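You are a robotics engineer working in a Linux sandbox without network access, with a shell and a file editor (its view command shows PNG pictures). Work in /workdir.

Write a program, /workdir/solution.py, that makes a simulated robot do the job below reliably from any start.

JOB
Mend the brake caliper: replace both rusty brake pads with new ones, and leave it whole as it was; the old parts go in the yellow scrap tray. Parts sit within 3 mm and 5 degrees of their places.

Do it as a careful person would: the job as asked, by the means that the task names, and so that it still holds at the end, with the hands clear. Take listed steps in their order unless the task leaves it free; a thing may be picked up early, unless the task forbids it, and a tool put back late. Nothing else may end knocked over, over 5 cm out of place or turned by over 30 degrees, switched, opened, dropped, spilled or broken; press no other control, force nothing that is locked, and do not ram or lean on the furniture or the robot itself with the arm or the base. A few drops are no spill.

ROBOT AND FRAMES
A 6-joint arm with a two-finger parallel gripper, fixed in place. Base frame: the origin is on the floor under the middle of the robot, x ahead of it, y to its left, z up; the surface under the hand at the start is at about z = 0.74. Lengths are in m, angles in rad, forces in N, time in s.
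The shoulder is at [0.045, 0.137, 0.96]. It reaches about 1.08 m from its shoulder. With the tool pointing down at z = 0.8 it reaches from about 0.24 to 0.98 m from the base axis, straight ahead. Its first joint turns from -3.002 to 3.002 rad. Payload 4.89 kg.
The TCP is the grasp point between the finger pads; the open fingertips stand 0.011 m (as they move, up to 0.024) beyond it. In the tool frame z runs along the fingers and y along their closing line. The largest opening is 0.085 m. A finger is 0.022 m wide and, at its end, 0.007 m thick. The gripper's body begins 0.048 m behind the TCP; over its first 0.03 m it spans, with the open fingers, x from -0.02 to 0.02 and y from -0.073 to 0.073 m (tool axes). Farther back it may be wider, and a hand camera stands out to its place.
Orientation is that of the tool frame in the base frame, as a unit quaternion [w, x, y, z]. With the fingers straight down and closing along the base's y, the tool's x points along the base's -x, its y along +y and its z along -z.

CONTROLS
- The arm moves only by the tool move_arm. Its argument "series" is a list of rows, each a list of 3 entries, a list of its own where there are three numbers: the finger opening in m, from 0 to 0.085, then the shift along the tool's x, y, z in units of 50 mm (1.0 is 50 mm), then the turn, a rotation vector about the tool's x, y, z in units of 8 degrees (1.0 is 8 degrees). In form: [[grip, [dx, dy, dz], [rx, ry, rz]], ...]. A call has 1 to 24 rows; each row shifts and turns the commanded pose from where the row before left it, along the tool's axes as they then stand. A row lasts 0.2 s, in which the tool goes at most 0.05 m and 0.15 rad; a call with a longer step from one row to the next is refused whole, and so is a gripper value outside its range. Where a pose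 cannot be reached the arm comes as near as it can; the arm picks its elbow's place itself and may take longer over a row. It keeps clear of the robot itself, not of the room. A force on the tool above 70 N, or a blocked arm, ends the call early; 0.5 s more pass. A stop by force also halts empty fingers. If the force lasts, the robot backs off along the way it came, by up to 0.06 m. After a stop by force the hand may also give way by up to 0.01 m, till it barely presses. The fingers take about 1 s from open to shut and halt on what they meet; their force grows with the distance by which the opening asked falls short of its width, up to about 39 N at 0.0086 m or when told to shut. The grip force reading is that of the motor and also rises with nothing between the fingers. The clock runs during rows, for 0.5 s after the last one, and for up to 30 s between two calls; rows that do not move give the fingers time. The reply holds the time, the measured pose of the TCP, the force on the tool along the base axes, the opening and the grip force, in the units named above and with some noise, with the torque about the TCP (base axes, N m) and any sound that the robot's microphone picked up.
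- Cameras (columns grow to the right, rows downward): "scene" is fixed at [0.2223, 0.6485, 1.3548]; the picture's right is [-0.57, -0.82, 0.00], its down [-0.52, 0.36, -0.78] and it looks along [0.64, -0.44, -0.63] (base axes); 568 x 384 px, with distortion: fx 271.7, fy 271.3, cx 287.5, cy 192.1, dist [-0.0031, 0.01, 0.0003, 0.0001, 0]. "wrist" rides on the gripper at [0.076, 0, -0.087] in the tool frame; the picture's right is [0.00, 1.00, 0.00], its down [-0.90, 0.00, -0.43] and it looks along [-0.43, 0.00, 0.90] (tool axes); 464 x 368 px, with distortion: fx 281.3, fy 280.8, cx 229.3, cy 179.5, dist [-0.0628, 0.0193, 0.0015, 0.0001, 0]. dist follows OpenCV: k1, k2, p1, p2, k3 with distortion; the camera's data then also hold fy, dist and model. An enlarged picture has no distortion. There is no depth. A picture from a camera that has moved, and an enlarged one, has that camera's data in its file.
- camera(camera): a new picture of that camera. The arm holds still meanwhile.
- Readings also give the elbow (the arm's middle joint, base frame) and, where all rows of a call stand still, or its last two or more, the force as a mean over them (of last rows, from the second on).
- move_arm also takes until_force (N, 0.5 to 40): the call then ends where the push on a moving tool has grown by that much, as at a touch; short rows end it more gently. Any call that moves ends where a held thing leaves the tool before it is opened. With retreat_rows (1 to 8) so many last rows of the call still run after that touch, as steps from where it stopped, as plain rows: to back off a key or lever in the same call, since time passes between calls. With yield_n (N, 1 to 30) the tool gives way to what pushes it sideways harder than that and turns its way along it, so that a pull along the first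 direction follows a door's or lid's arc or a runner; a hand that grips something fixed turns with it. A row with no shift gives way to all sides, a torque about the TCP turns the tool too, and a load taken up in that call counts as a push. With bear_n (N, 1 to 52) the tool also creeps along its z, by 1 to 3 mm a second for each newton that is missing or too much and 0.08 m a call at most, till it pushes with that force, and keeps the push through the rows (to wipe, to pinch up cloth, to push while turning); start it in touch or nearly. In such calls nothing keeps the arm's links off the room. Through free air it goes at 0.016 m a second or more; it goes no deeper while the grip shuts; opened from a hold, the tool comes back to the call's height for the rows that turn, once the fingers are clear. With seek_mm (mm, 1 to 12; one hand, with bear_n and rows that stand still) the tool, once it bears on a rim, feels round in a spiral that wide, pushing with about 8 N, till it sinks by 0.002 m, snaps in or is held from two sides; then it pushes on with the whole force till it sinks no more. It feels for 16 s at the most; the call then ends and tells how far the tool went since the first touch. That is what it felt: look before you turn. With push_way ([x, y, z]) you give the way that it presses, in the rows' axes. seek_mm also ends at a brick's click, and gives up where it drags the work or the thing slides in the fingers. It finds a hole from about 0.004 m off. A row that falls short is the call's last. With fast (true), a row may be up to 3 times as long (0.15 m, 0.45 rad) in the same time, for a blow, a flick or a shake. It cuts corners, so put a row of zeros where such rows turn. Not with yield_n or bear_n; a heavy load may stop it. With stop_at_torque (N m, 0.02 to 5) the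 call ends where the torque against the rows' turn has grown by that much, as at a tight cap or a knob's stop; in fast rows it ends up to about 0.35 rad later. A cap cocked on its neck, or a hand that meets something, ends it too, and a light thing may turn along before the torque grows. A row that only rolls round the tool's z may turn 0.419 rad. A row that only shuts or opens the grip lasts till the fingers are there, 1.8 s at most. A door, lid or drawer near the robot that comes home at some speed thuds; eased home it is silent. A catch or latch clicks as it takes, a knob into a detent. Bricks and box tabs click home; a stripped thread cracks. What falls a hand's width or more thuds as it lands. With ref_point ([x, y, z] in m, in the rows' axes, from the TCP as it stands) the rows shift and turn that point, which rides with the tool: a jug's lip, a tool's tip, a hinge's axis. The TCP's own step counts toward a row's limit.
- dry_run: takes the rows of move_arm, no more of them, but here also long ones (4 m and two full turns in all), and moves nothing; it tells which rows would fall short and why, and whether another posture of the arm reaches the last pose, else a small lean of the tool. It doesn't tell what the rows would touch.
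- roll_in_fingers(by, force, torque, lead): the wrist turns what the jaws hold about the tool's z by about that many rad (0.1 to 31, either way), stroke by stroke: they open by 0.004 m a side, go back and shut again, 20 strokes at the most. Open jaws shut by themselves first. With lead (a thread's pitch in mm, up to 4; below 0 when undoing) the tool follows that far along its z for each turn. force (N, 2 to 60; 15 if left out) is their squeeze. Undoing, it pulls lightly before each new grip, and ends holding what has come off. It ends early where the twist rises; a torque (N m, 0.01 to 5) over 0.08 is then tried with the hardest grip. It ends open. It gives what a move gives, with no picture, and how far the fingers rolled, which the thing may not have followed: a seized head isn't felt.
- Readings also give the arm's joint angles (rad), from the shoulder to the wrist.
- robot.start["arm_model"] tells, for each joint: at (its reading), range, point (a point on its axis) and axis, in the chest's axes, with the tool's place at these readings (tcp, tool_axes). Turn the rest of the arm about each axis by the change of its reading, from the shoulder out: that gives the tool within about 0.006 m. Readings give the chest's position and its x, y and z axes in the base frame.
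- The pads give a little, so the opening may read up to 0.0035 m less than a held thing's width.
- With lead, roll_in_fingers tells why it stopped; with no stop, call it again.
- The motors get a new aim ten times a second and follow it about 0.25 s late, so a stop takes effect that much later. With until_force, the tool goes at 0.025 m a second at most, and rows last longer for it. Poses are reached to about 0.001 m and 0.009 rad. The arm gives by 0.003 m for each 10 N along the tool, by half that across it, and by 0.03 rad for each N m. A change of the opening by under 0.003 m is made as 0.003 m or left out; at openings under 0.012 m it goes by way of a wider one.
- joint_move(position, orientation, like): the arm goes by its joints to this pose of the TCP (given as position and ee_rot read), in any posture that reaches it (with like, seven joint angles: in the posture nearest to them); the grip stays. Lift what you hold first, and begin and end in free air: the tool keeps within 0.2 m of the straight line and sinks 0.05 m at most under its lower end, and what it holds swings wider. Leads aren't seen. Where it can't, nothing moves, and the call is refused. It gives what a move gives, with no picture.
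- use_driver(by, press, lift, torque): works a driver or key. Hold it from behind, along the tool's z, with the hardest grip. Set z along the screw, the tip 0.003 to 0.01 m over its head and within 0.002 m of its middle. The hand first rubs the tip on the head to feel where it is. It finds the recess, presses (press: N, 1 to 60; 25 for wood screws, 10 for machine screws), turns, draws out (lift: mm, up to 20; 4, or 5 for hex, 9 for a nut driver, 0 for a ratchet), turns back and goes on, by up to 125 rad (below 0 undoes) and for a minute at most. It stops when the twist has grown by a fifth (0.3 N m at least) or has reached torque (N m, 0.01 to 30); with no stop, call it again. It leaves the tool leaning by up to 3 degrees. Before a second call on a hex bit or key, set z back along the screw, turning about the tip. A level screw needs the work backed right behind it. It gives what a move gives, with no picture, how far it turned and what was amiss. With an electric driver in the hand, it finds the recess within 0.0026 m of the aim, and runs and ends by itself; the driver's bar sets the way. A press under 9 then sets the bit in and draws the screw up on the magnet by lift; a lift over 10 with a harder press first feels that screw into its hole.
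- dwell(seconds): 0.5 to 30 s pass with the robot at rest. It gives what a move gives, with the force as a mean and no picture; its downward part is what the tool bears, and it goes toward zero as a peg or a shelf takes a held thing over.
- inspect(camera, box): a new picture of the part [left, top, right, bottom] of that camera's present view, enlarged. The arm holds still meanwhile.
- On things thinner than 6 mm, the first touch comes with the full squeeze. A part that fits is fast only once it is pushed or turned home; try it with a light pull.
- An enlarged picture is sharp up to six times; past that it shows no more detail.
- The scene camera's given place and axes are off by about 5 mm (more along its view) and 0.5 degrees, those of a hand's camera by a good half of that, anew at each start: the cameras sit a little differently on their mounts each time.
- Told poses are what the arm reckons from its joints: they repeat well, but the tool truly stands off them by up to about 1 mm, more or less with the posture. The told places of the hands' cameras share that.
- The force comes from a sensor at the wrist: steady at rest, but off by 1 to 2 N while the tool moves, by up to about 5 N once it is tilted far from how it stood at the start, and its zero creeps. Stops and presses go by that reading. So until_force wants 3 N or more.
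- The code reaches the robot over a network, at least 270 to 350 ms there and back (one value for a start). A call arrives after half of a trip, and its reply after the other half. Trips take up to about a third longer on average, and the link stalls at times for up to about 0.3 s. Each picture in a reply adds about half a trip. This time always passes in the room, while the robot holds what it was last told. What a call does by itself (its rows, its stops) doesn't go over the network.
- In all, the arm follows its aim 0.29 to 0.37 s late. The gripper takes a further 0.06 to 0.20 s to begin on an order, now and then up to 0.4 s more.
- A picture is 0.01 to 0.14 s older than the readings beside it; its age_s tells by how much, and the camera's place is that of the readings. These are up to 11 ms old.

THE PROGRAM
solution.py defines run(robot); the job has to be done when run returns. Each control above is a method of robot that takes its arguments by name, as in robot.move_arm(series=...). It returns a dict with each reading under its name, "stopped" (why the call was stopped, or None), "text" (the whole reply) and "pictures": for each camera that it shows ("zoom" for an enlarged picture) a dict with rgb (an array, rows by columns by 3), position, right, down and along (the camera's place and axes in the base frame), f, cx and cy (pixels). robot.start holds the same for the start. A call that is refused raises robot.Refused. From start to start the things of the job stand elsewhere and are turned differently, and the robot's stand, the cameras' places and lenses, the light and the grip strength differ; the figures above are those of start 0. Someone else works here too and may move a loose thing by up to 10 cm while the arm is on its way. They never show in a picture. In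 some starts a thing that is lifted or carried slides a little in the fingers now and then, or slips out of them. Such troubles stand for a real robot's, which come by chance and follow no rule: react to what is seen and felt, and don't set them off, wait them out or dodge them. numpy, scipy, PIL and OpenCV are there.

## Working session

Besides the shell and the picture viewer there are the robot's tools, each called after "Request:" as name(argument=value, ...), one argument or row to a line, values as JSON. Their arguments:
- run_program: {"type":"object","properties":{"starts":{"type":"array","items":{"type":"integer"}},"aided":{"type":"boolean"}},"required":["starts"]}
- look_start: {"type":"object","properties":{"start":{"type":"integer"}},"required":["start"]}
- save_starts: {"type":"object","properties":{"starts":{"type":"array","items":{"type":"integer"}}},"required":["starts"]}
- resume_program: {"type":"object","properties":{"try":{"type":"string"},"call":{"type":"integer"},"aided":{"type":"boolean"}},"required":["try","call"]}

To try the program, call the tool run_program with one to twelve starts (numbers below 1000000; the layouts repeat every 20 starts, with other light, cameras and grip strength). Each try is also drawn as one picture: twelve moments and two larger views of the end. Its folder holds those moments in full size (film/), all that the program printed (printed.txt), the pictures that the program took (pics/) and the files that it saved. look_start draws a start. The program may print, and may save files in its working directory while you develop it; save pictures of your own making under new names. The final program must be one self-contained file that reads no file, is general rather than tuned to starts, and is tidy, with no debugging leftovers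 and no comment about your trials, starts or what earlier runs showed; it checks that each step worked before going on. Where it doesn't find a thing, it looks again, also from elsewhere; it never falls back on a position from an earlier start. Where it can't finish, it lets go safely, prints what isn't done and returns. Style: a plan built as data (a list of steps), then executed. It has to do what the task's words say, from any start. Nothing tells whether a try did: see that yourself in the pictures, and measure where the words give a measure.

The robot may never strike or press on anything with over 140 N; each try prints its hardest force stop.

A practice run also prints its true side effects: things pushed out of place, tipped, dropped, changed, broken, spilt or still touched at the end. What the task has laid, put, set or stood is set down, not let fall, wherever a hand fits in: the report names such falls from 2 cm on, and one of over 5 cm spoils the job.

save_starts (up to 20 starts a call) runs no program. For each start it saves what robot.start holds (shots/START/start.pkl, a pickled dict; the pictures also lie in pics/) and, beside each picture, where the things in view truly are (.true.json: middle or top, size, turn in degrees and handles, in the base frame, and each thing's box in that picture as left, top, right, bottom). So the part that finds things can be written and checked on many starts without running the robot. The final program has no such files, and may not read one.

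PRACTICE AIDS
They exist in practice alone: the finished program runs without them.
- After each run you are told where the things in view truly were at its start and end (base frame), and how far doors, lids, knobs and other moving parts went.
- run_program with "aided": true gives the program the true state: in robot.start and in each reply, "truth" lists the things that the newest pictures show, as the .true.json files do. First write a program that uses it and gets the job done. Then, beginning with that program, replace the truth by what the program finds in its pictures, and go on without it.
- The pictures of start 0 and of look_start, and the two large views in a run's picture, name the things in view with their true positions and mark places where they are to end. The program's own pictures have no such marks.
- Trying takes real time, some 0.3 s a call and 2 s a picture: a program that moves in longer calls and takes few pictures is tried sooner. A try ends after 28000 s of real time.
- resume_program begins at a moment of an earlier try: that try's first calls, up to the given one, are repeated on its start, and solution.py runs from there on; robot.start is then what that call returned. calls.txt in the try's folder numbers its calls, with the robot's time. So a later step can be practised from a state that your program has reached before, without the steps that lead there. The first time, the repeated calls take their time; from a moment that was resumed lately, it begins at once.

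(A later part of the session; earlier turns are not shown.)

```bash
cd /workdir/runs/002_start0; ls . pics; cut -c1-400 printed.txt | head -60; cat calls.txt | cut -c1-200 | head
```

```text
.:
calls.txt
film
film.png
pics
printed.txt
solution.py

pics:
000_scene.json
000_scene.png
000_wrist.json
000_wrist.png
002_wrist.json
002_wrist.png
003_zoom.json
003_zoom.png
006_wrist.json
006_wrist.png
007_zoom.json
007_zoom.png
009_wrist.json
009_wrist.png
010_zoom.json
010_zoom.png
011_zoom.json
011_zoom.png
012_zoom.json
012_zoom.png
013_zoom.json
013_zoom.png
014_zoom.json
014_zoom.png
017_wrist.json
017_wrist.png
018_zoom.json
018_zoom.png
020_wrist.json
020_wrist.png
021_zoom.json
021_zoom.png
024_wrist.json
024_wrist.png
025_zoom.json
025_zoom.png
027_wrist.json
027_wrist.png
028_zoom.json
028_zoom.png
031_wrist.json
031_wrist.png
032_zoom.json
032_zoom.png
034_wrist.json
034_wrist.png
035_zoom.json
035_zoom.png
038_wrist.json
038_wrist.png
039_zoom.json
039_zoom.png
[{'name': 'new brake pad', 'centre': [0.503, -0.372, 0.769], 'size': [0.075, 0.015, 0.06], 'yaw': 151.0, 'tilt': 8, 'foot_top_z': [0.739, 0.8]}, {'name': 'new brake pad', 'centre': [0.524, -0.156, 0.769], 'size': [0.075, 0.015, 0.06], 'yaw': -60.0, 'tilt': 8, 'foot_top_z': [0.739, 0.8]}, {'name': 'anti-rattle plate', 'centre': [0.68, -0.07, 0.837], 'size': [0.062, 0.062, 0.031], 'yaw': -90.0, 'til
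go err mm [-0.75 -0.6  -0.31] deg [ 0.22  0.04 -0.05] F [0.0, 0.0, -0.8] t 2.2 [-0.272, 0.696, 0.0, 1.098, 1.363, 1.684, -0.246]
time: 2.2
position: [0.7105, -0.0706, 0.9384]
ee_rot: [-0.221, 0.0, 0.975, 0.002]
contact_force: [0.0, 0.0, -0.8]
wrist_torque: [0.02, 0.06, 0.01]
grip_width: 0.0852
gripper_force: 0.1
joint angles: [-0.272, 0.696, 0.0, 1.098, 1.363, 1.684, -0.246]
elbow: [0.3251, -0.067, 1.2861]
joints allow a turn about the tool's z of: [3.316, -2.793]
chest position: [0.0001, -0.0002, 0.96]
chest axes: [[1.0, -0.0002, 0.0], [0.0002, 1.0, 0.0], [0.0, 0.0, 1.0]]
dict_keys(['stopped', 'text', 'time', 'position', 'ee_rot', 'contact_force', 'wrist_torque', 'grip_width', 'gripper_force', 'joint angles', 'elbow', "joints allow a turn about the tool's z of", 'chest position', 'chest axes', 'truth', 'pictures']) dict_keys([])
{'position': array([ 0.6789, -0.0705,  1.0486]), 'right': array([ 8.e-04,  1.e+00, -7.e-04]), 'down': array([ 1.e+00, -8.e-04,  6.e-04]), 'along': array([ 6.e-04, -7.e-04, -1.e+00]), 'f': 581.2, 'cx': 231.6, 'cy': 185.1, 'age_s': 0.044, 'rgb': (374, 464, 3)}
2.07 times; it has an f, cx and cy of its own
go err mm [0.12 0.7  0.43] deg [-0.23 -0.17 -0.03] F [0.6, 0.3, 1.0] t 5.3 [-0.407, 0.182, 0.0, 2.049, 2.477, 1.47, -0.394]
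{'position': array([ 0.525 , -0.0694,  0.9914]), 'right': array([ 0.0023,  1.    , -0.0037]), 'down': array([7.590e-01, 6.000e-04, 6.511e-01]), 'along': array([ 0.6511, -0.0043, -0.759 ]), 'f': 581.0, 'cx': 231.4, 'cy': 189.3, 'age_s': 0.045, 'rgb': (374, 464, 3)}
go err mm [0.52 0.4  0.13] deg [-0.07  0.45 -0.14] F [0.1, 0.7, 1.1] t 7.7 [-0.433, 0.065, 0.0, 2.009, 2.634, 1.333, -0.361]
{'position': array([ 0.5559, -0.0695,  1.0766]), 'right': array([ 0.004 ,  1.    , -0.0014]), 'down': array([ 4.987e-01, -8.000e-04,  8.668e-01]), 'along': array([ 0.8668, -0.0042, -0.4986]), 'f': 375.5, 'cx': 231.0, 'cy': 186.1, 'age_s': 0.024, 'rgb': (374, 464, 3)}
[{'name': 'new brake pad', 'centre': [0.503, -0.372, 0.769], 'size': [0.075, 0.015, 0.06], 'yaw': 151.0, 'tilt': 8, 'foot_top_z': [0.739, 0.8]}, {'name': 'new brake pad', 'centre': [0.524, -0.156, 0.769], 'size': [0.075, 0.015, 0.06], 'yaw': -60.0, 'tilt': 8, 'foot_top_z': [0.739, 0.8]}, {'name': 'anti-rattle plate', 'centre': [0.68, -0.07, 0.837], 'size': [0.062, 0.062, 0.031], 'yaw': -90.0, 'til
go err mm [ 1.4  -0.18  0.13] deg [ 0.11 -0.55  0.42] F [0.2, -0.2, -0.2] t 13.7 [-0.51, 0.443, 0.0, 1.576, 1.895, 1.339, -2.103]
{'position': array([ 0.6812, -0.2251,  0.9915]), 'right': array([-0.9999, -0.003 , -0.0099]), 'down': array([-0.0087,  0.761 ,  0.6487]), 'along': array([ 0.0056,  0.6488, -0.761 ]), 'f': 581.2, 'cx': 227.2, 'cy': 187.1, 'age_s': 0.036, 'rgb': (374, 464, 3)}
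go err mm [-3.69 -8.68 -2.72] deg [  2.25   1.99 -14.48] F [0.2, -0.1, 0.1] t 17.5 [-0.347, 0.452, 0.0, 1.539, 1.948, 1.541, -3.061]
{'position': array([ 0.7747, -0.1183,  1.0191]), 'right': array([-0.4174, -0.9084, -0.0249]), 'down': array([-0.8063,  0.3576,  0.4712]), 'along': array([-0.4191,  0.2167, -0.8817]), 'f': 569.8, 'cx': 231.6, 'cy': 200.8, 'age_s': 0.054, 'rgb': (374, 464, 3)}
go err mm [-0.2  -0.1   0.63] deg [-0.26 -0.14 -0.34] F [0.6, 0.6, 0.8] t 22.1 [-0.529, 0.264, 0.0, 1.888, 2.225, 1.321, -1.299]
{'position': array([ 0.5694, -0.1794,  0.9922]), 'right': array([-0.703 ,  0.7111, -0.0048]), 'down': array([0.5405, 0.5386, 0.6463]), 'along': array([ 0.4622,  0.4518, -0.763 ]), 'f': 583.9, 'cx': 230.5, 'cy': 186.1, 'age_s': 0.04, 'rgb': (374, 464, 3)}
go err mm [-0.17  0.25  0.1 ] deg [-0.06 -0.07  0.48] F [1.0, 0.8, 1.1] t 24.9 [-0.949, 0.017, 0.0, 2.347, 2.4, 1.222, -1.475]
{'position': array([ 0.3767, -0.2408,  0.9365]), 'right': array([-0.4991,  0.8666, -0.002 ]), 'down': array([0.6081, 0.3518, 0.7117]), 'along': array([ 0.6173,  0.354 , -0.7025]), 'f': 880.7, 'cx': 234.5, 'cy': 185.4, 'age_s': 0.051, 'rgb': (374, 464, 3)}
go err mm [ 0.25 -0.23 -0.2 ] deg [ 0.01  0.41 -0.37] F [-0.2, 0.4, 0.7] t 29.1 [-0.41, 0.051, 0.0, 2.402, 2.731, 1.78, 0.613]
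{'position': array([ 0.4396, -0.0087,  0.9363]), 'right': array([ 0.8693,  0.4942, -0.0061]), 'down': array([ 0.3513, -0.6091,  0.7111]), 'along': array([ 0.3477, -0.6203, -0.7031]), 'f': 875.2, 'cx': 226.5, 'cy': 185.4, 'age_s': 0.039, 'rgb': (374, 464, 3)}
go err mm [-0.09 -0.43 -0.4 ] deg [ 0.23 -0.35  0.02] F [-0.4, 0.5, 0.2] t 32.6 [-0.674, 0.37, 0.0, 1.904, 2.337, 1.909, 1.393]
{'position': array([ 0.5846, -0.223 ,  0.9364]), 'right': array([ 0.8758, -0.4825,  0.0043]), 'down': array([-0.342 , -0.6144,  0.7111]), 'along': array([-0.3406, -0.6242, -0.7031]), 'f': 880.7, 'cx': 234.5, 'cy': 185.4, 'age_s': 0.048, 'rgb': (374, 464, 3)}
go err mm [ 0.77  0.76 -0.48] deg [-0.32  0.14  0.01] F [-0.3, 0.2, 0.5] t 35.8 [-0.565, 0.328, 0.0, 1.82, 2.288, 1.682, 0.646]
{'position': array([ 0.5909, -0.1461,  0.9948]), 'right': array([ 0.9404,  0.3402, -0.0038]), 'down': array([ 0.2783, -0.7629,  0.5836]), 'along': array([ 0.1956, -0.5498, -0.8121]), 'f': 545.3, 'cx': 231.5, 'cy': 188.2, 'age_s': 0.048, 'rgb': (374, 464, 3)}
[{'name': 'new brake pad', 'centre': [0.503, -0.372, 0.769], 'size': [0.075, 0.015, 0.06], 'yaw': 151.0, 'tilt': 8, 'foot_top_z': [0.739, 0.8]}, {'name': 'new brake pad', 'centre': [0.524, -0.156, 0.769], 'size': [0.075, 0.015, 0.06], 'yaw': -60.0, 'tilt': 8, 'foot_top_z': [0.739, 0.8]}, {'name': 'anti-rattle plate', 'centre': [0.68, -0.07, 0.837], 'size': [0.062, 0.062, 0.031], 'yaw': -90.0, 'til
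1 2.2 s move_arm
2 2.5 s camera
3 3.0 s inspect
4 5.3 s move_arm
5 5.6 s camera
6 6.1 s inspect
7 7.7 s move_arm
8 8.0 s camera
9 8.5 s inspect
10 8.9 s inspect
```

```bash
cd /workdir; cat > dev/mont.py <<'EOF'
import sys, numpy as np
from PIL import Image
out, cols, sc = sys.argv[1], int(sys.argv[2]), float(sys.argv[3])
ims=[Image.open(f).convert('RGB') for f in sys.argv[4:]]
ims=[i.resize((int(i.width*sc),int(i.height*sc)),Image.LANCZOS) for i in ims]
W=max(i.width for i in ims);H=max(i.height for i in ims)
M=Image.new('RGB',(W*cols,H*((len(ims)+cols-1)//cols)))
for k,i in enumerate(ims): M.paste(i,(k%cols*W,k//cols*H))
M.save(out)
EOF
cd runs/002_start0/pics; python3 /workdir/dev/mont.py /workdir/a.png 2 1.8 003_zoom.png 007_zoom.png 018_zoom.png 025_zoom.png;  python3 /workdir/dev/mont.py /workdir/b.png 3 1.2 010_zoom.png 011_zoom.png 012_zoom.png 013_zoom.png 014_zoom.png 021_zoom.png; python3 /workdir/dev/mont.py /workdir/c.png 2 1.4 028_zoom.png 032_zoom.png 035_zoom.png 039_zoom.png
```

```text
(no output)
```

View /workdir/a.png

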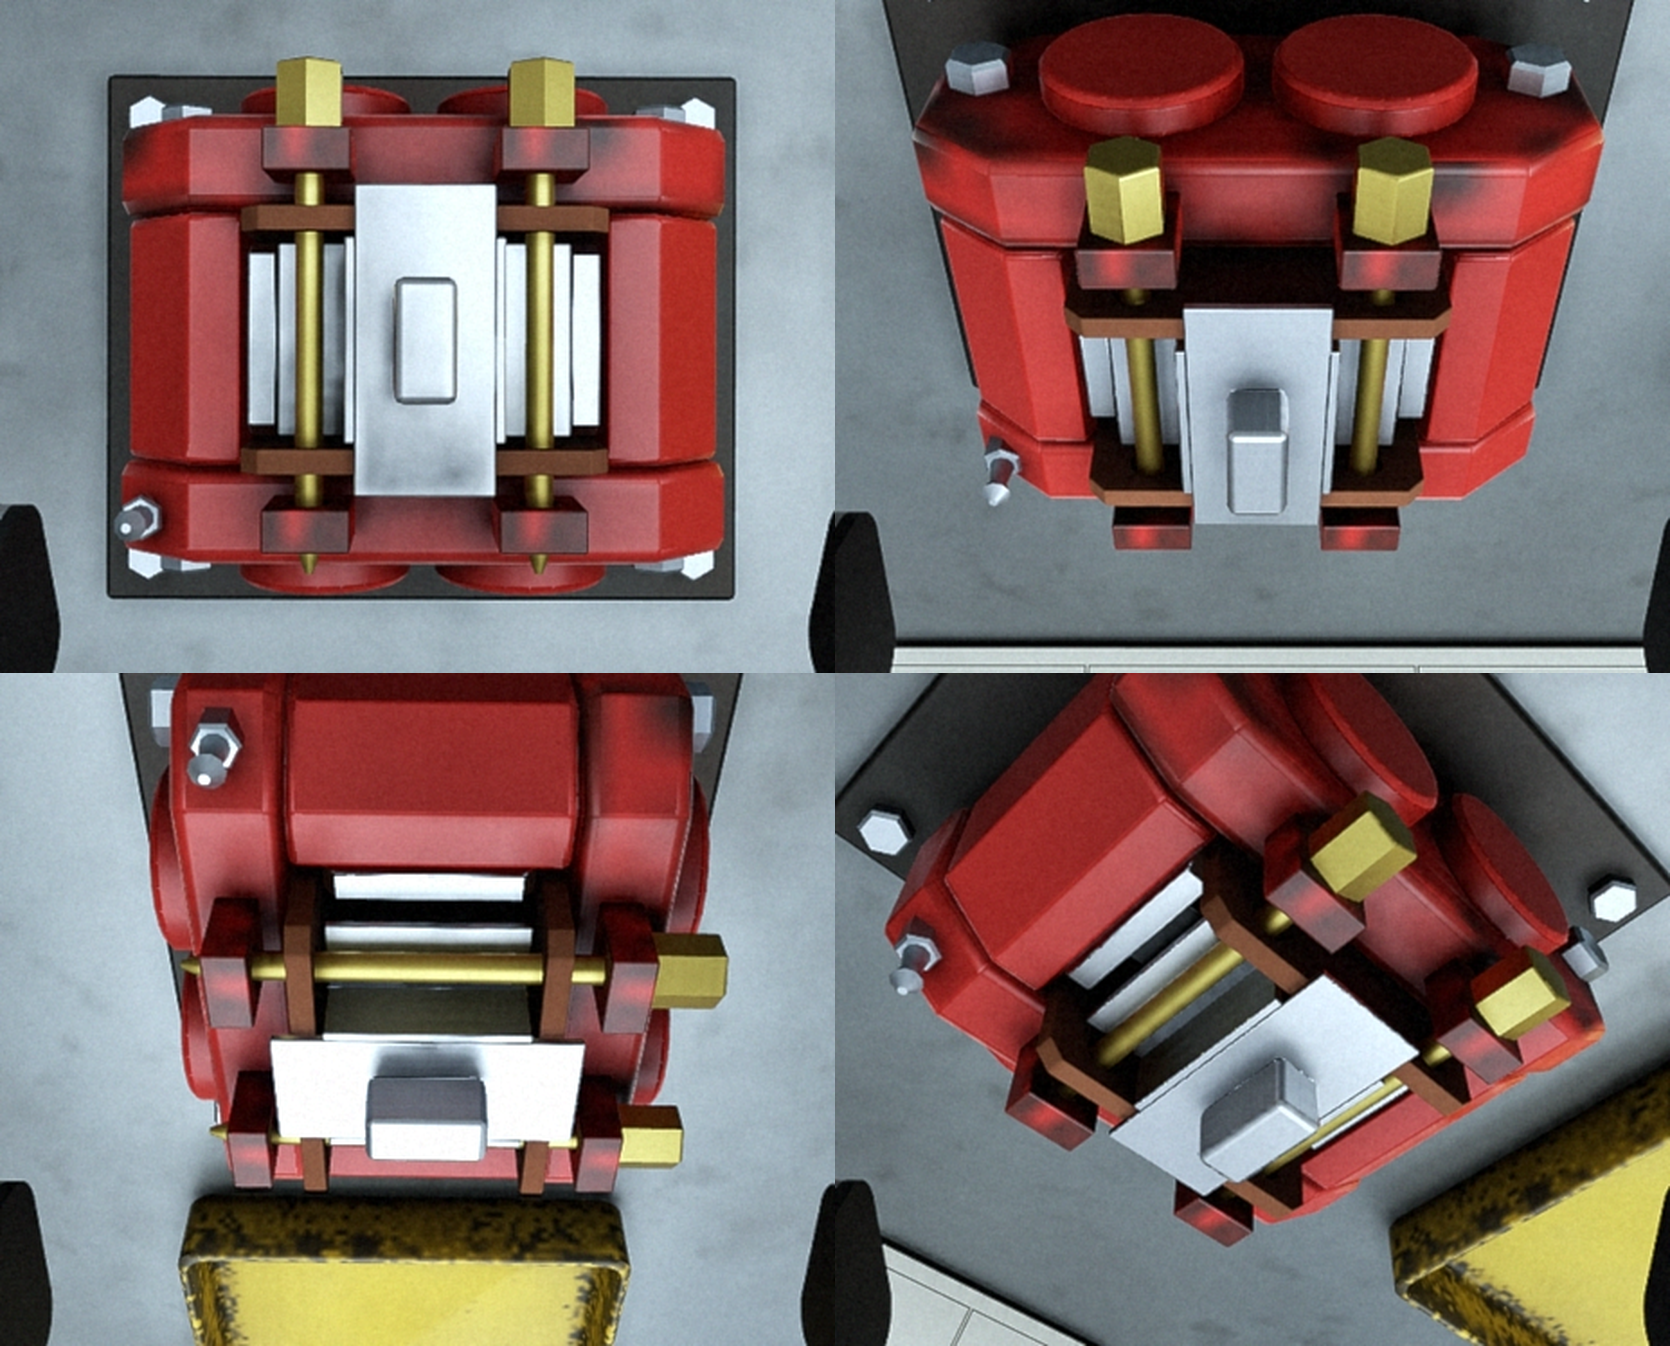

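View /workdir/b.png

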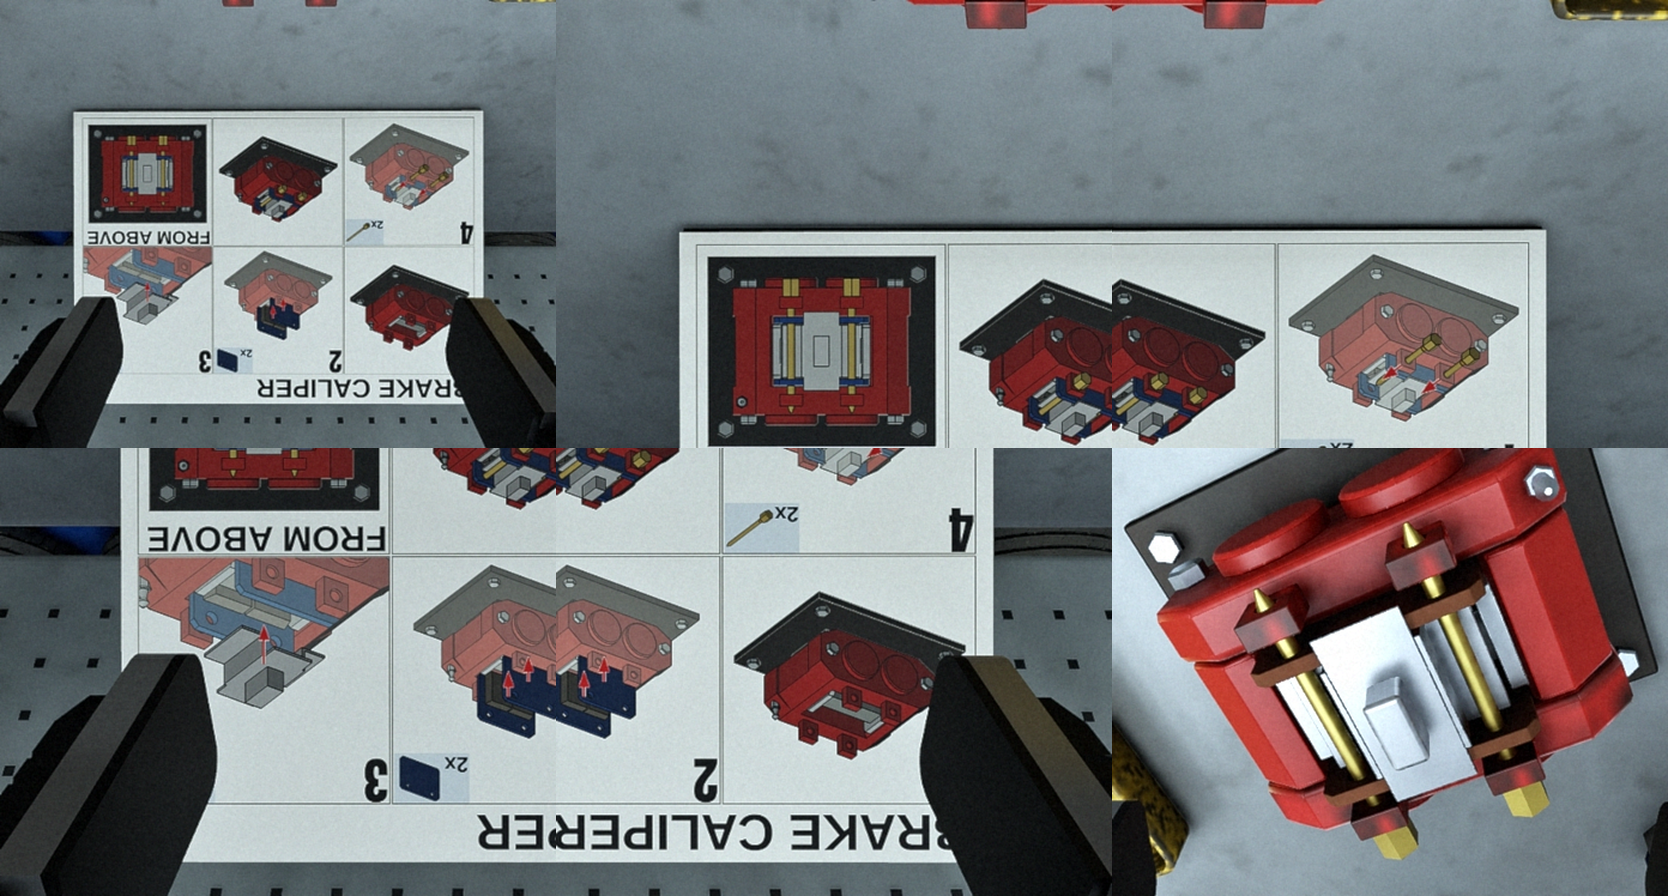

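View /workdir/c.png

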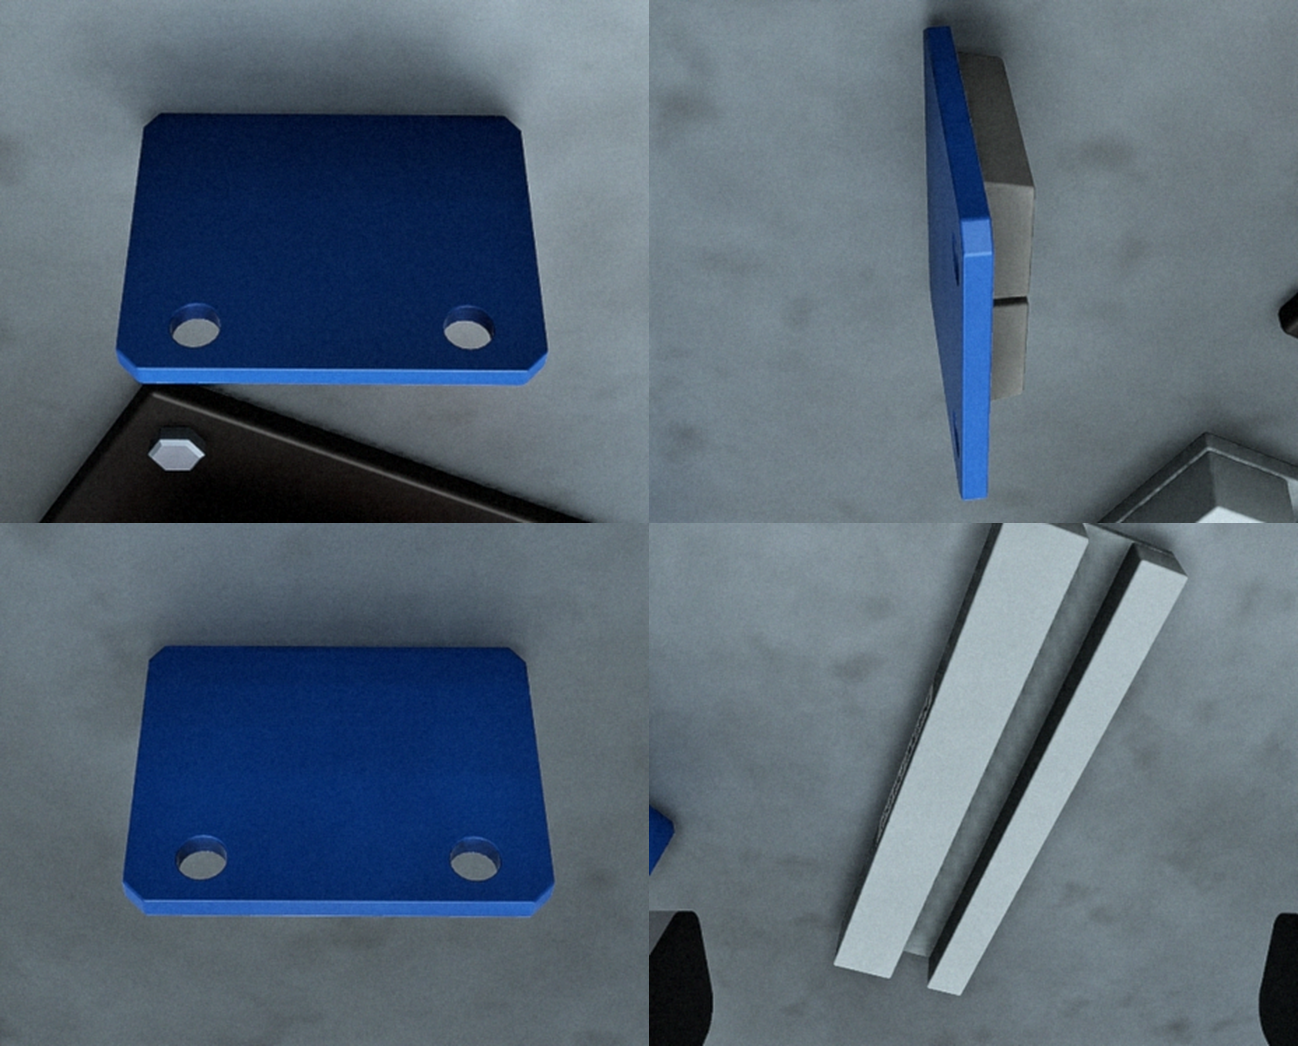

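```bash
cd /workdir; cat > dev/base.py <<'EOF'
import numpy as np, cv2, pickle
from scipy.spatial.transform import Rotation as Rot
np.set_printoptions(precision=4, suppress=True, linewidth=200)
LOG = open('log.txt', 'w')
def log(*a):
    print(*a, file=LOG); LOG.flush()
def quat_to_mat(q):
    return Rot.from_quat([q[1], q[2], q[3], q[0]]).as_matrix()
def mat_to_quat(R):
    q = Rot.from_matrix(R).as_quat()
    return [float(q[3]), float(q[0]), float(q[1]), float(q[2])]
def rz(a): return Rot.from_euler('z', a).as_matrix()
def ry(a): return Rot.from_euler('y', a).as_matrix()
def rx(a): return Rot.from_euler('x', a).as_matrix()
DOWN = np.diag([-1., 1., -1.])
CAM_P = np.array([0.076, 0, -0.087])
CAM_A = np.array([-0.43, 0, 0.9026])
D = np.pi/180
V = lambda *a: np.array(a, float)

class Arm:
    def __init__(s, robot):
        s.r = robot; s.last = robot.start; s.grip = min(0.085, robot.start['grip_width'])
        s.upd(robot.start)
    def upd(s, rep):
        s.last = rep
        s.p = np.array(rep['position']); s.R = quat_to_mat(rep['ee_rot'])
        return rep
    def rows(s, p0, R0, p, R, step=0.045, turn=0.14):
        rv = Rot.from_matrix(R0.T @ R).as_rotvec()
        n = int(max(1, np.ceil(np.linalg.norm(p - p0) / step), np.ceil(np.linalg.norm(rv) / turn)))
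        out = []
        for i in range(n):
            Ri = R0 @ Rot.from_rotvec(rv * i / n).as_matrix()
            out.append([s.grip, list(Ri.T @ (p - p0) / n / 0.05), list(rv / n / (8 * D))])
        return out
    def go(s, p, R=None, step=0.045, tag='', hold=0, **kw):
        R = s.R if R is None else R
        rows = s.rows(s.p, s.R, np.array(p), R, step) + [[s.grip,[0,0,0],[0,0,0]]]*hold
        for i in range(0, len(rows), 24):
            rep = s.upd(s.r.move_arm(series=rows[i:i+24], **kw))
            if rep['stopped']: log('STOP', rep['stopped']); break
        log(tag, 'err', np.round((s.p - p) * 1000, 1), np.round(Rot.from_matrix(s.R @ R.T).as_rotvec() / D, 2), 'F', rep['contact_force'], rep['wrist_torque'], 'w', rep['grip_width'], rep['gripper_force'], 't', rep['time'], s.extra(rep))
        return rep
    def extra(s, rep):
        return {k: v for k, v in rep.items() if k not in ('stopped', 'text', 'time', 'position', 'ee_rot', 'contact_force', 'wrist_torque', 'grip_width', 'gripper_force', 'joint angles', 'elbow', "joints allow a turn about the tool's z of", 'chest position', 'chest axes', 'truth', 'pictures')} or ''
    def jaw(s, w, n=1):
        s.grip = w
        rep = s.upd(s.r.move_arm(series=[[w,[0,0,0],[0,0,0]]]*n))
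        log('jaw', w, s.p, 'F', rep['contact_force'], rep['wrist_torque'], 'w', rep['grip_width'], rep['gripper_force'], 't', rep['time'], rep['stopped'], s.extra(rep))
    def look(s, target, R, dist):
        p = np.array(target) - R @ (CAM_P + CAM_A * dist)
        return s.go(p, R, tag='look')
    def zoom(s, P, half):
        c = dict(position=s.p + s.R @ CAM_P, right=s.R[:,1], along=s.R @ CAM_A, down=s.R @ V(-0.9026,0,-0.43), f=281, cx=230, cy=180)
        u, v = project(c, P)[0]
        h = half * c['f'] / ((np.array(P) - c['position']) @ c['along'])
        return s.r.inspect(camera='wrist', box=[int(max(0,u-h*1.25)), int(max(0,v-h)), int(min(464,u+h*1.25)), int(min(368,v+h))])
    def truth(s, name=''):
        for t in s.r.camera(camera='scene')['truth']:
            if name in t['name']: log('   T', t['name'], t.get('centre'), t['yaw'], t.get('tilt'), t.get('foot_top_z'))
def project(c, P):
    d = np.atleast_2d(P) - c['position']
    z = d @ c['along']
    return np.stack([c['cx'] + c['f'] * (d @ c['right']) / z, c['cy'] + c.get('fy', c['f']) * (d @ c['down']) / z], -1)
EOF
cat dev/base.py > solution.py; cat >> solution.py <<'EOF'
def run(robot):
    a = Arm(robot)
    C = V(0.68, -0.07, 0)
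    g = C + V(-0.0555, 0.024, 0.827+0.016)
    for w in (0.085, 0.06, 0.04, 0.025, 0.013, 0.0):
        a.jaw(w); robot.inspect(camera='wrist', box=[72,120,392,368])
    a.grip = 0.025
    for i in range(5): a.go(g + V(0,0,0.04), DOWN)
    for i in range(3): a.jaw(0.025)
    for i in range(4): a.go(g, DOWN)
    a.zoom(g+V(0,0,-0.016), 0.04)
    a.jaw(0.0); a.jaw(0.0, 3)
    a.zoom(g+V(0,0,-0.016), 0.04)
    for d in (1,2,3,4,5,6,8,10,15,30,50,70,78):
        a.go(g + V(-d/1000,0,0), DOWN, step=0.005, hold=2, tag=f'pull{d}')
    a.truth('pin')
    a.zoom(g+V(-0.03,0,-0.016), 0.06)
    a.jaw(0.025)
    a.truth('pin')
    a.go(a.p + V(0,0,0.05))
    robot.dwell(seconds=20)
    a.truth('pin')
    P = C + V(-0.06, 0.024, 0.827)
    a.look(P, rz(-90*D) @ DOWN @ ry(-35*D), 0.22); a.zoom(P, 0.06);  a.zoom(C + V(-0.035, 0.024, 0.827), 0.02)
    P = C + V(0.03, 0.024, 0.827)
    a.look(P, DOWN @ ry(-25*D), 0.22); a.zoom(P, 0.02)
    a.truth('pin')
EOF
```

```text
(no output)
```

Request:
run_program(
  starts=[0],
  aided=true,
)

```text
start 0: the program ran to its end; ended at 87 s after 54 calls; force stops 0; side effects: none; picture: runs/003_start0/film.png
truly, at the start (base frame, m): new brake pad middle [0.503, -0.372, 0.769], turned 151.0 degrees; new brake pad middle [0.524, -0.156, 0.769], turned -60.0 degrees; anti-rattle plate middle [0.68, -0.07, 0.837], turned -90.0 degrees; retaining pin middle [0.676, -0.046, 0.827], turned -90.0 degrees; retaining pin middle [0.676, -0.094, 0.827], turned -90.0 degrees; rusty brake pad middle [0.657, -0.07, 0.806], turned -90.0 degrees; rusty brake pad middle [0.703, -0.07, 0.806], turned 90.0 degrees; yellow scrap tray top [0.685, 0.18, 0.744], turned -90.0 degrees; yellow scrap tray middle [0.685, 0.18, 0.755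], turned -90.0 degrees
truly, at the end (base frame, m): new brake pad middle [0.503, -0.372, 0.769], turned 151.0 degrees; new brake pad middle [0.524, -0.156, 0.769], turned -60.0 degrees; anti-rattle plate middle [0.68, -0.07, 0.837], turned -90.0 degrees; retaining pin middle [0.591, -0.055, 0.781], turned -63.0 degrees; retaining pin middle [0.676, -0.094, 0.827], turned -90.0 degrees; rusty brake pad middle [0.657, -0.07, 0.806], turned -90.0 degrees; rusty brake pad middle [0.703, -0.07, 0.806], turned 90.0 degrees; yellow scrap tray top [0.685, 0.18, 0.744], turned -90.0 degrees; yellow scrap tray middle [0.685, 0.18, 0.755], turned -90.0 degrees; pad stand middle [0.65, -0.31, 0.752], turned -90.0 degrees; brake pad leaflet middle [0.999, -0.07, 0.873], turned -90.0 degrees
```

```bash
cd /workdir/runs/003_start0; ls . pics | tr '\n' ' '; cat log.txt
```

```text
.: calls.txt film film.png log.txt pics printed.txt solution.py  pics: 000_scene.json 000_scene.png 000_wrist.json 000_wrist.png 002_zoom.json 002_zoom.png 004_zoom.json 004_zoom.png 007_zoom.json 007_zoom.png 009_zoom.json 009_zoom.png 011_zoom.json 011_zoom.png 014_zoom.json 014_zoom.png 029_zoom.json 029_zoom.png 033_zoom.json 033_zoom.png 051_scene.json 051_scene.png 052_zoom.json 052_zoom.png 054_scene.json 054_scene.png 058_scene.json 058_scene.png 060_zoom.json 060_zoom.png 061_zoom.json 061_zoom.png 064_zoom.json 064_zoom.png 065_scene.json 065_scene.png jaw 0.085 [0.5881 0.1936 1.0367] F [-0.1, 0.1, 0.0] [-0.01, 0.0, 0.0] w 0.0852 0.1 t 1.0 None {'mean force': [0.01, 0.02, 0.0]}
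jaw 0.06 [0.5881 0.1935 1.0367] F [-0.1, -0.1, 0.1] [0.02, -0.02, 0.01] w 0.0603 0.1 t 3.2 None {'mean force': [0.03, 0.02, 0.02]}
jaw 0.04 [0.5881 0.1935 1.0367] F [0.0, -0.1, -0.1] [0.02, 0.0, 0.0] w 0.0405 0.0 t 5.2 None {'mean force': [0.03, -0.02, 0.02]}
jaw 0.025 [0.5881 0.1935 1.0367] F [0.1, -0.1, 0.2] [0.02, 0.01, 0.01] w 0.0252 0.0 t 7.1 None {'mean force': [0.02, -0.01, 0.04]}
jaw 0.013 [0.5881 0.1935 1.0367] F [0.2, 0.0, 0.0] [0.0, 0.03, 0.0] w 0.0132 0.1 t 9.1 None {'mean force': [0.01, -0.03, 0.06]}
jaw 0.0 [0.5881 0.1935 1.0367] F [0.0, -0.1, 0.2] [0.02, -0.01, 0.0] w 0.0 29.2 t 11.1 None {'mean force': [0.03, -0.04, 0.06]}
 err [-0.2 -0.3  0.1] [0. 0. 0.] F [0.4, 0.4, -0.1] [-0.06, 0.08, 0.01] w 0.0249 0.0 t 13.8 
 err [-0.3  0.   0.1] [-0.11 -0.11  0.  ] F [0.2, 0.7, -0.1] [-0.1, 0.05, 0.01] w 0.0249 0.0 t 15.0 
 err [ 0.1  0.6 -0.1] [0.11 0.34 0.  ] F [-0.3, 0.5, 0.5] [-0.05, -0.03, 0.01] w 0.0249 0.1 t 16.1 
 err [ 0.7 -0.8  0. ] [-0.11 -0.11  0.  ] F [0.3, 0.5, 0.6] [-0.02, 0.06, 0.01] w 0.0249 0.1 t 17.2 
 err [-0.3  0.2  0. ] [-0.11 -0.11  0.  ] F [0.0, 0.6, 0.1] [-0.08, 0.0, 0.01] w 0.0249 0.1 t 18.4 
jaw 0.025 [ 0.6242 -0.0458  0.883 ] F [0.3, 0.6, 0.1] [-0.06, 0.05, 0.01] w 0.0249 0.1 t 19.5 None {'mean force': [0.23, 0.6, 0.17]}
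jaw 0.025 [ 0.6242 -0.0458  0.883 ] F [0.3, 0.6, 0.2] [-0.06, 0.05, 0.0] w 0.0249 0.1 t 20.7 None {'mean force': [0.22, 0.61, 0.19]}
jaw 0.025 [ 0.6242 -0.0458  0.883 ] F [0.2, 0.6, 0.2] [-0.07, 0.03, 0.0] w 0.0249 0.1 t 21.8 None {'mean force': [0.21, 0.62, 0.18]}
 err [-0.1 -0.1 -0.2] [0.34 0.   0.  ] F [0.7, 0.5, 0.3] [-0.08, 0.11, 0.0] w 0.0249 0.1 t 22.9 
 err [ 0.2  0.9 -0.2] [0.   0.23 0.  ] F [0.4, 0.3, 0.4] [-0.03, 0.08, 0.0] w 0.0249 0.1 t 24.1 
 err [-0.4  0.   0.7] [-0.34 -0.11  0.  ] F [0.7, 0.3, 0.1] [-0.02, 0.1, -0.02] w 0.0249 0.1 t 25.2 
 err [ 0.6 -0.8 -0.3] [0.46 0.   0.  ] F [0.6, 0.8, -0.3] [-0.1, 0.12, -0.01] w 0.0249 0.1 t 26.3 
jaw 0.0 [ 0.625  -0.0467  0.8427] F [0.7, 1.4, 0.0] [-0.12, 0.13, 0.01] w 0.0129 38.9 t 28.5 None {'mean force': [0.66, 1.06, -0.1]}
jaw 0.0 [ 0.625  -0.0467  0.8427] F [0.6, 1.0, -0.1] [-0.08, 0.12, 0.01] w 0.0129 38.6 t 30.0 None {'mean force': [0.61, 1.23, -0.1]}
pull1 err [ 1.5  0.1 -0.5] [-0.34 -0.34 -0.23] F [6.7, -1.2, 0.3] [-0.11, 0.13, -0.11] w 0.0129 39.2 t 32.0 {'mean force': [6.41, -1.16, 0.16]}
pull2 err [ 1.5 -0.2  0.5] [0.   0.11 0.11] F [10.0, -1.1, 0.1] [-0.12, -0.15, -0.11] w 0.0129 38.8 t 33.5 {'mean force': [11.34, -1.24, 0.23]}
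pull3 err [-0.1 -0.2 -0.3] [ 0.   -0.34  0.11] F [11.4, 0.1, 0.3] [-0.08, -0.07, -0.03] w 0.0129 39.0 t 35.1 {'mean force': [11.45, -0.21, 0.22]}
pull4 err [0.  0.  0.5] [0.11 0.11 0.  ] F [11.7, -0.5, 0.2] [-0.11, -0.1, -0.07] w 0.0129 38.8 t 36.6 {'mean force': [11.57, -0.45, 0.21]}
pull5 err [-0.1 -0.2  0.6] [ 0.11  0.   -0.11] F [11.6, -0.3, 0.4] [-0.14, -0.15, -0.08] w 0.0129 39.3 t 38.1 {'mean force': [11.52, -0.39, 0.37]}
pull6 err [0.1 0.1 0.6] [ 0.11  0.   -0.11] F [11.8, -0.7, 0.2] [-0.08, -0.13, -0.07] w 0.0129 38.8 t 39.7 {'mean force': [11.75, -0.6, 0.46]}
pull8 err [ 0.1  0.1 -0.3] [-0.34 -0.34  0.11] F [12.2, -1.1, 0.8] [-0.07, -0.06, -0.09] w 0.0129 38.5 t 41.2 {'mean force': [12.05, -1.14, 1.64]}
pull10 err [ 0.2  0.1 -0.1] [ 0.11 -0.11  0.  ] F [12.1, -0.8, 0.5] [-0.04, -0.1, -0.09] w 0.0129 38.8 t 42.7 {'mean force': [12.16, -1.16, 0.57]}
pull15 err [0.3 0.1 0.4] [ 0.11  0.23 -0.23] F [12.3, -1.1, 1.6] [-0.01, -0.13, -0.04] w 0.0129 39.1 t 44.5 {'mean force': [12.32, -1.03, 1.7]}
pull30 err [0.3 0.1 0. ] [-0.11  0.23  0.11] F [11.6, -1.0, 0.3] [-0.09, -0.2, -0.11] w 0.0129 38.7 t 46.6 {'mean force': [11.65, -1.02, 0.32]}
pull50 err [-4.1  0.2 -0.6] [0.   0.34 0.  ] F [-0.2, -0.5, 0.8] [0.01, 0.06, -0.04] w 0.0129 38.9 t 49.0 {'mean force': [0.24, -0.4, 0.82], 'heard': 'pop'}
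pull70 err [ 0.  -0.2 -1. ] [0.   0.34 0.11] F [1.0, 0.5, 0.8] [-0.05, 0.15, 0.02] w 0.0129 38.8 t 51.1 {'mean force': [0.91, 0.36, 0.68]}
pull78 err [-0.6 -0.2  0.3] [ 0.11 -0.34  0.11] F [0.7, 0.5, 0.4] [-0.04, 0.11, -0.01] w 0.0129 38.8 t 52.8 {'mean force': [0.66, 0.53, 0.49]}
   T retaining pin [0.597, -0.046, 0.827] -90.0 90 [0.82, 0.835]
   T retaining pin [0.676, -0.094, 0.827] -90.0 90 [0.819, 0.835]
jaw 0.025 [ 0.5459 -0.0462  0.8432] F [0.7, 0.6, 0.4] [-0.07, 0.11, -0.01] w 0.0252 0.0 t 55.0 None {'mean force': [0.74, 0.59, 0.36]}
   T retaining pin [0.591, -0.055, 0.781] -63.0 133 [0.738, 0.824]
   T retaining pin [0.676, -0.094, 0.827] -90.0 90 [0.819, 0.835]
 err [0.1 0.2 0.5] [0. 0. 0.] F [0.7, 1.0, -0.2] [-0.15, 0.11, 0.01] w 0.0252 0.1 t 56.8 
   T retaining pin [0.591, -0.055, 0.781] -63.0 133 [0.738, 0.824]
   T retaining pin [0.676, -0.094, 0.827] -90.0 90 [0.819, 0.835]
look err [ 0.4  0.2 -0.2] [-0.23  0.15 -0.05] F [0.2, 0.8, 0.4] [-0.06, 0.01, 0.04] w 0.0252 0.0 t 81.4 
look err [ 0.1 -0.3  0. ] [ 0.06 -0.29  0.25] F [0.1, 0.8, 0.8] [-0.1, 0.08, -0.05] w 0.0252 0.0 t 85.7 
   T retaining pin [0.591, -0.055, 0.781] -63.0 133 [0.738, 0.824]
   T retaining pin [0.676, -0.094, 0.827] -90.0 90 [0.819, 0.835]
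```

```bash
cd /workdir/runs/003_start0/pics; python3 /workdir/dev/mont.py /workdir/a.png 4 1 002_zoom.png 004_zoom.png 007_zoom.png 009_zoom.png 011_zoom.png 014_zoom.png 029_zoom.png 033_zoom.png 052_zoom.png 060_zoom.png 061_zoom.png 064_zoom.png
```

```text
(no output)
```

View /workdir/a.png

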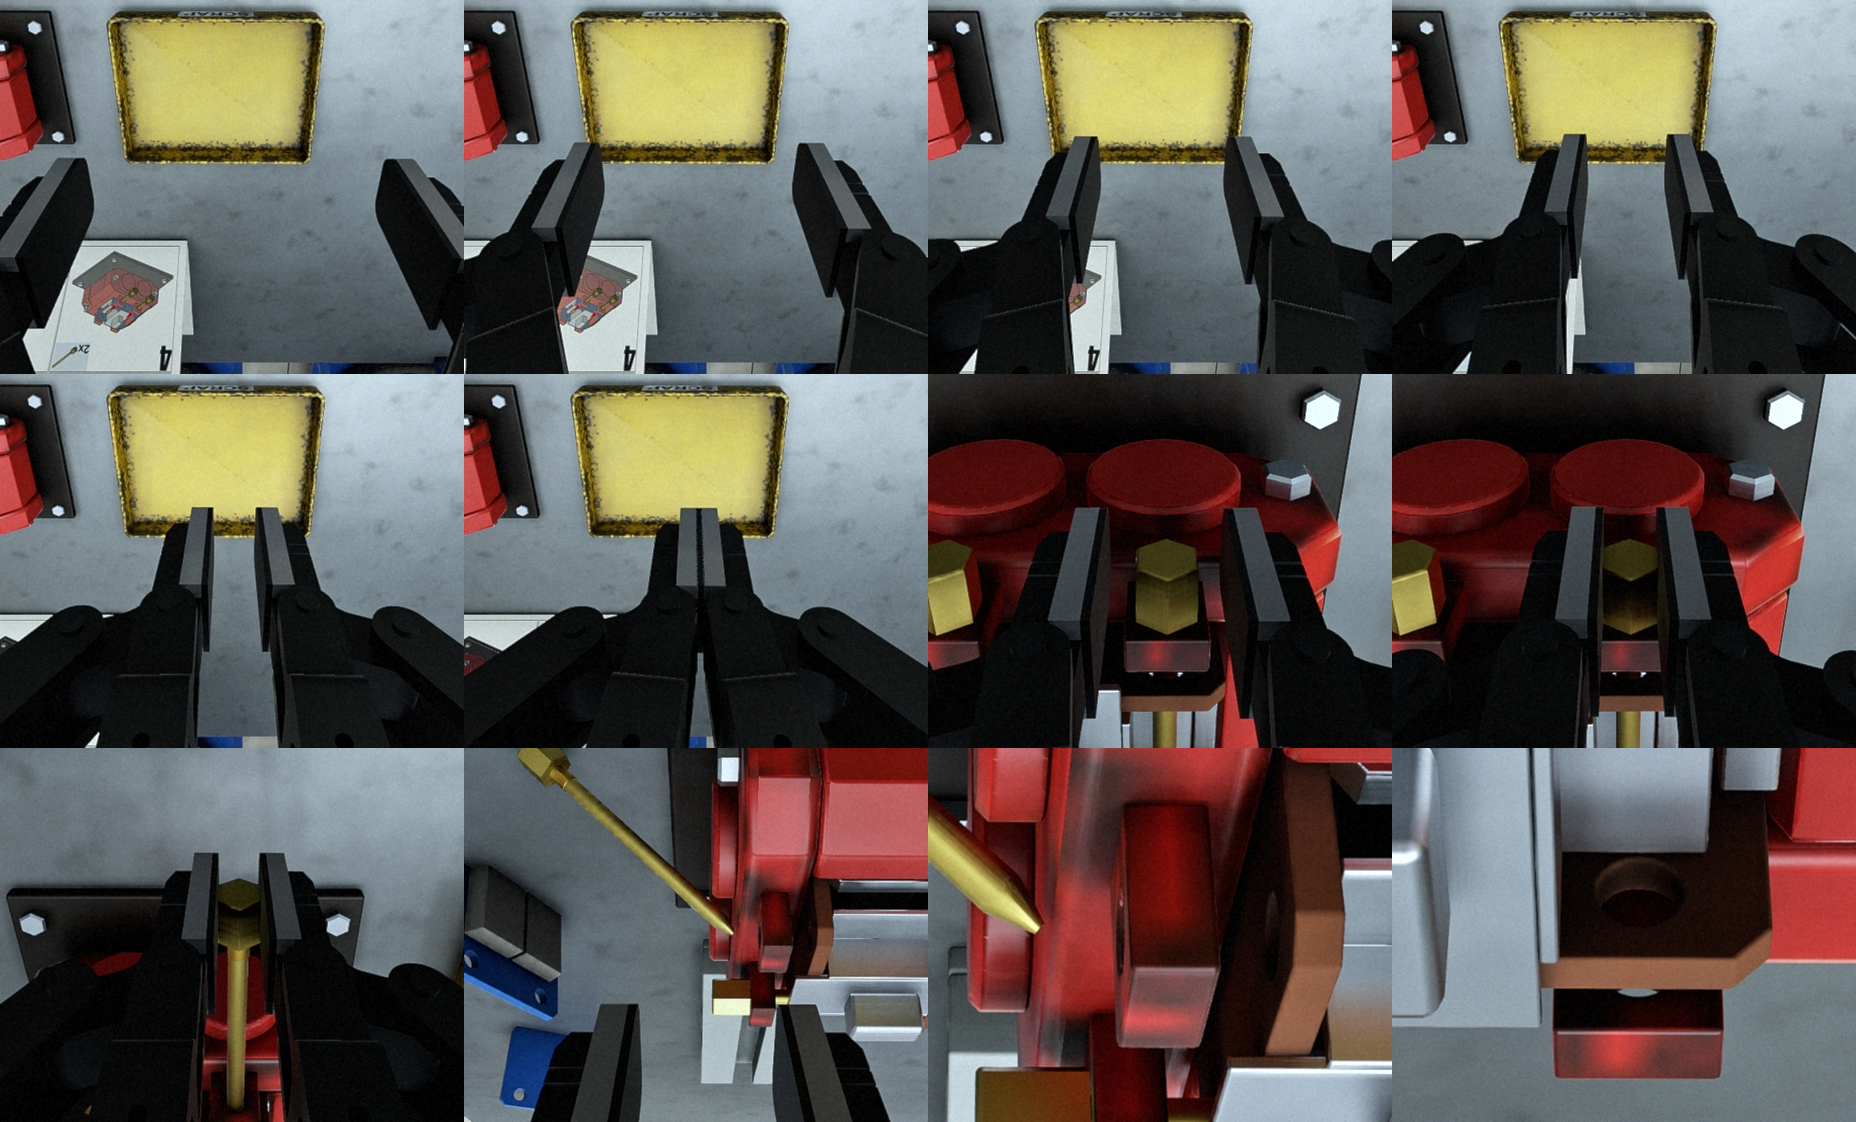

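```bash
cd /workdir; cat dev/base.py > solution.py; cat >> solution.py <<'EOF'
def run(robot):
    a = Arm(robot)
    C = V(0.68, -0.07, 0)
    g = C + V(-0.0555, 0.024, 0.89)
    a.go(g, DOWN)
    def seq(name, row, n=8, **kw):
        out=[]
        for i in range(n):
            a.upd(robot.move_arm(series=row, **kw))
            out.append(np.r_[(a.p-g)*1000, Rot.from_matrix(a.R @ DOWN.T).as_rotvec() / D])
        log(name); log(np.round(np.array(out).T,2))
    seq('tiny 0.001mm y', [[0.085,[0,0.001/50,0],[0,0,0]]])
    seq('0.05mm y', [[0.085,[0,0.05/50,0],[0,0,0]]])
    seq('0.2mm y', [[0.085,[0,0.2/50,0],[0,0,0]]], 12)
    seq('-1mm y', [[0.085,[0,-1/50,0],[0,0,0]]], 12)
    seq('1mm y until', [[0.085,[0,1/50,0],[0,0,0]]], 12, until_force=5)
    seq('0.1deg y', [[0.085,[0,0,0],[0,0.1/8,0]]], 12)
    r = robot.dry_run(series=[[0.085,[-10,0,0],[0,0,0]]]); log(r)
    r = robot.dry_run(series=[[0.085,[1,0,0],[0,0,0]]]); log(r)
    r = robot.dry_run(series=[[0.085,[0,0,0],[0,0,20]],[0.085,[0,0,0],[0,0,20]]]); log(r)
EOF
```

```text
(no output)
```

Request:
run_program(
  starts=[0],
  aided=true,
)

```text
start 0: the program ran to its end; ended at 76 s after 68 calls; force stops 0; side effects: none; picture: runs/004_start0/film.png
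truly, at the start (base frame, m): new brake pad middle [0.503, -0.372, 0.769], turned 151.0 degrees; new brake pad middle [0.524, -0.156, 0.769], turned -60.0 degrees; anti-rattle plate middle [0.68, -0.07, 0.837], turned -90.0 degrees; retaining pin middle [0.676, -0.046, 0.827], turned -90.0 degrees; retaining pin middle [0.676, -0.094, 0.827], turned -90.0 degrees; rusty brake pad middle [0.657, -0.07, 0.806], turned -90.0 degrees; rusty brake pad middle [0.703, -0.07, 0.806], turned 90.0 degrees; yellow scrap tray top [0.685, 0.18, 0.744], turned -90.0 degrees; yellow scrap tray middle [0.685, 0.18, 0.755], turned -90.0 degrees
truly, at the end (base frame, m): new brake pad middle [0.503, -0.372, 0.769], turned 151.0 degrees; new brake pad middle [0.524, -0.156, 0.769], turned -60.0 degrees; anti-rattle plate middle [0.68, -0.07, 0.837], turned -90.0 degrees; retaining pin middle [0.676, -0.046, 0.827], turned -90.0 degrees; retaining pin middle [0.676, -0.094, 0.827], turned -90.0 degrees; rusty brake pad middle [0.657, -0.07, 0.806], turned -90.0 degrees; rusty brake pad middle [0.703, -0.07, 0.806], turned 90.0 degrees; yellow scrap tray top [0.685, 0.18, 0.744], turned -90.0 degrees; yellow scrap tray middle [0.685, 0.18, 0.755], turned -90.0 degrees; pad stand middle [0.65, -0.31, 0.752], turned -90.0 degrees; brake pad leaflet middle [0.999, -0.07, 0.873], turned -90.0 degrees
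```

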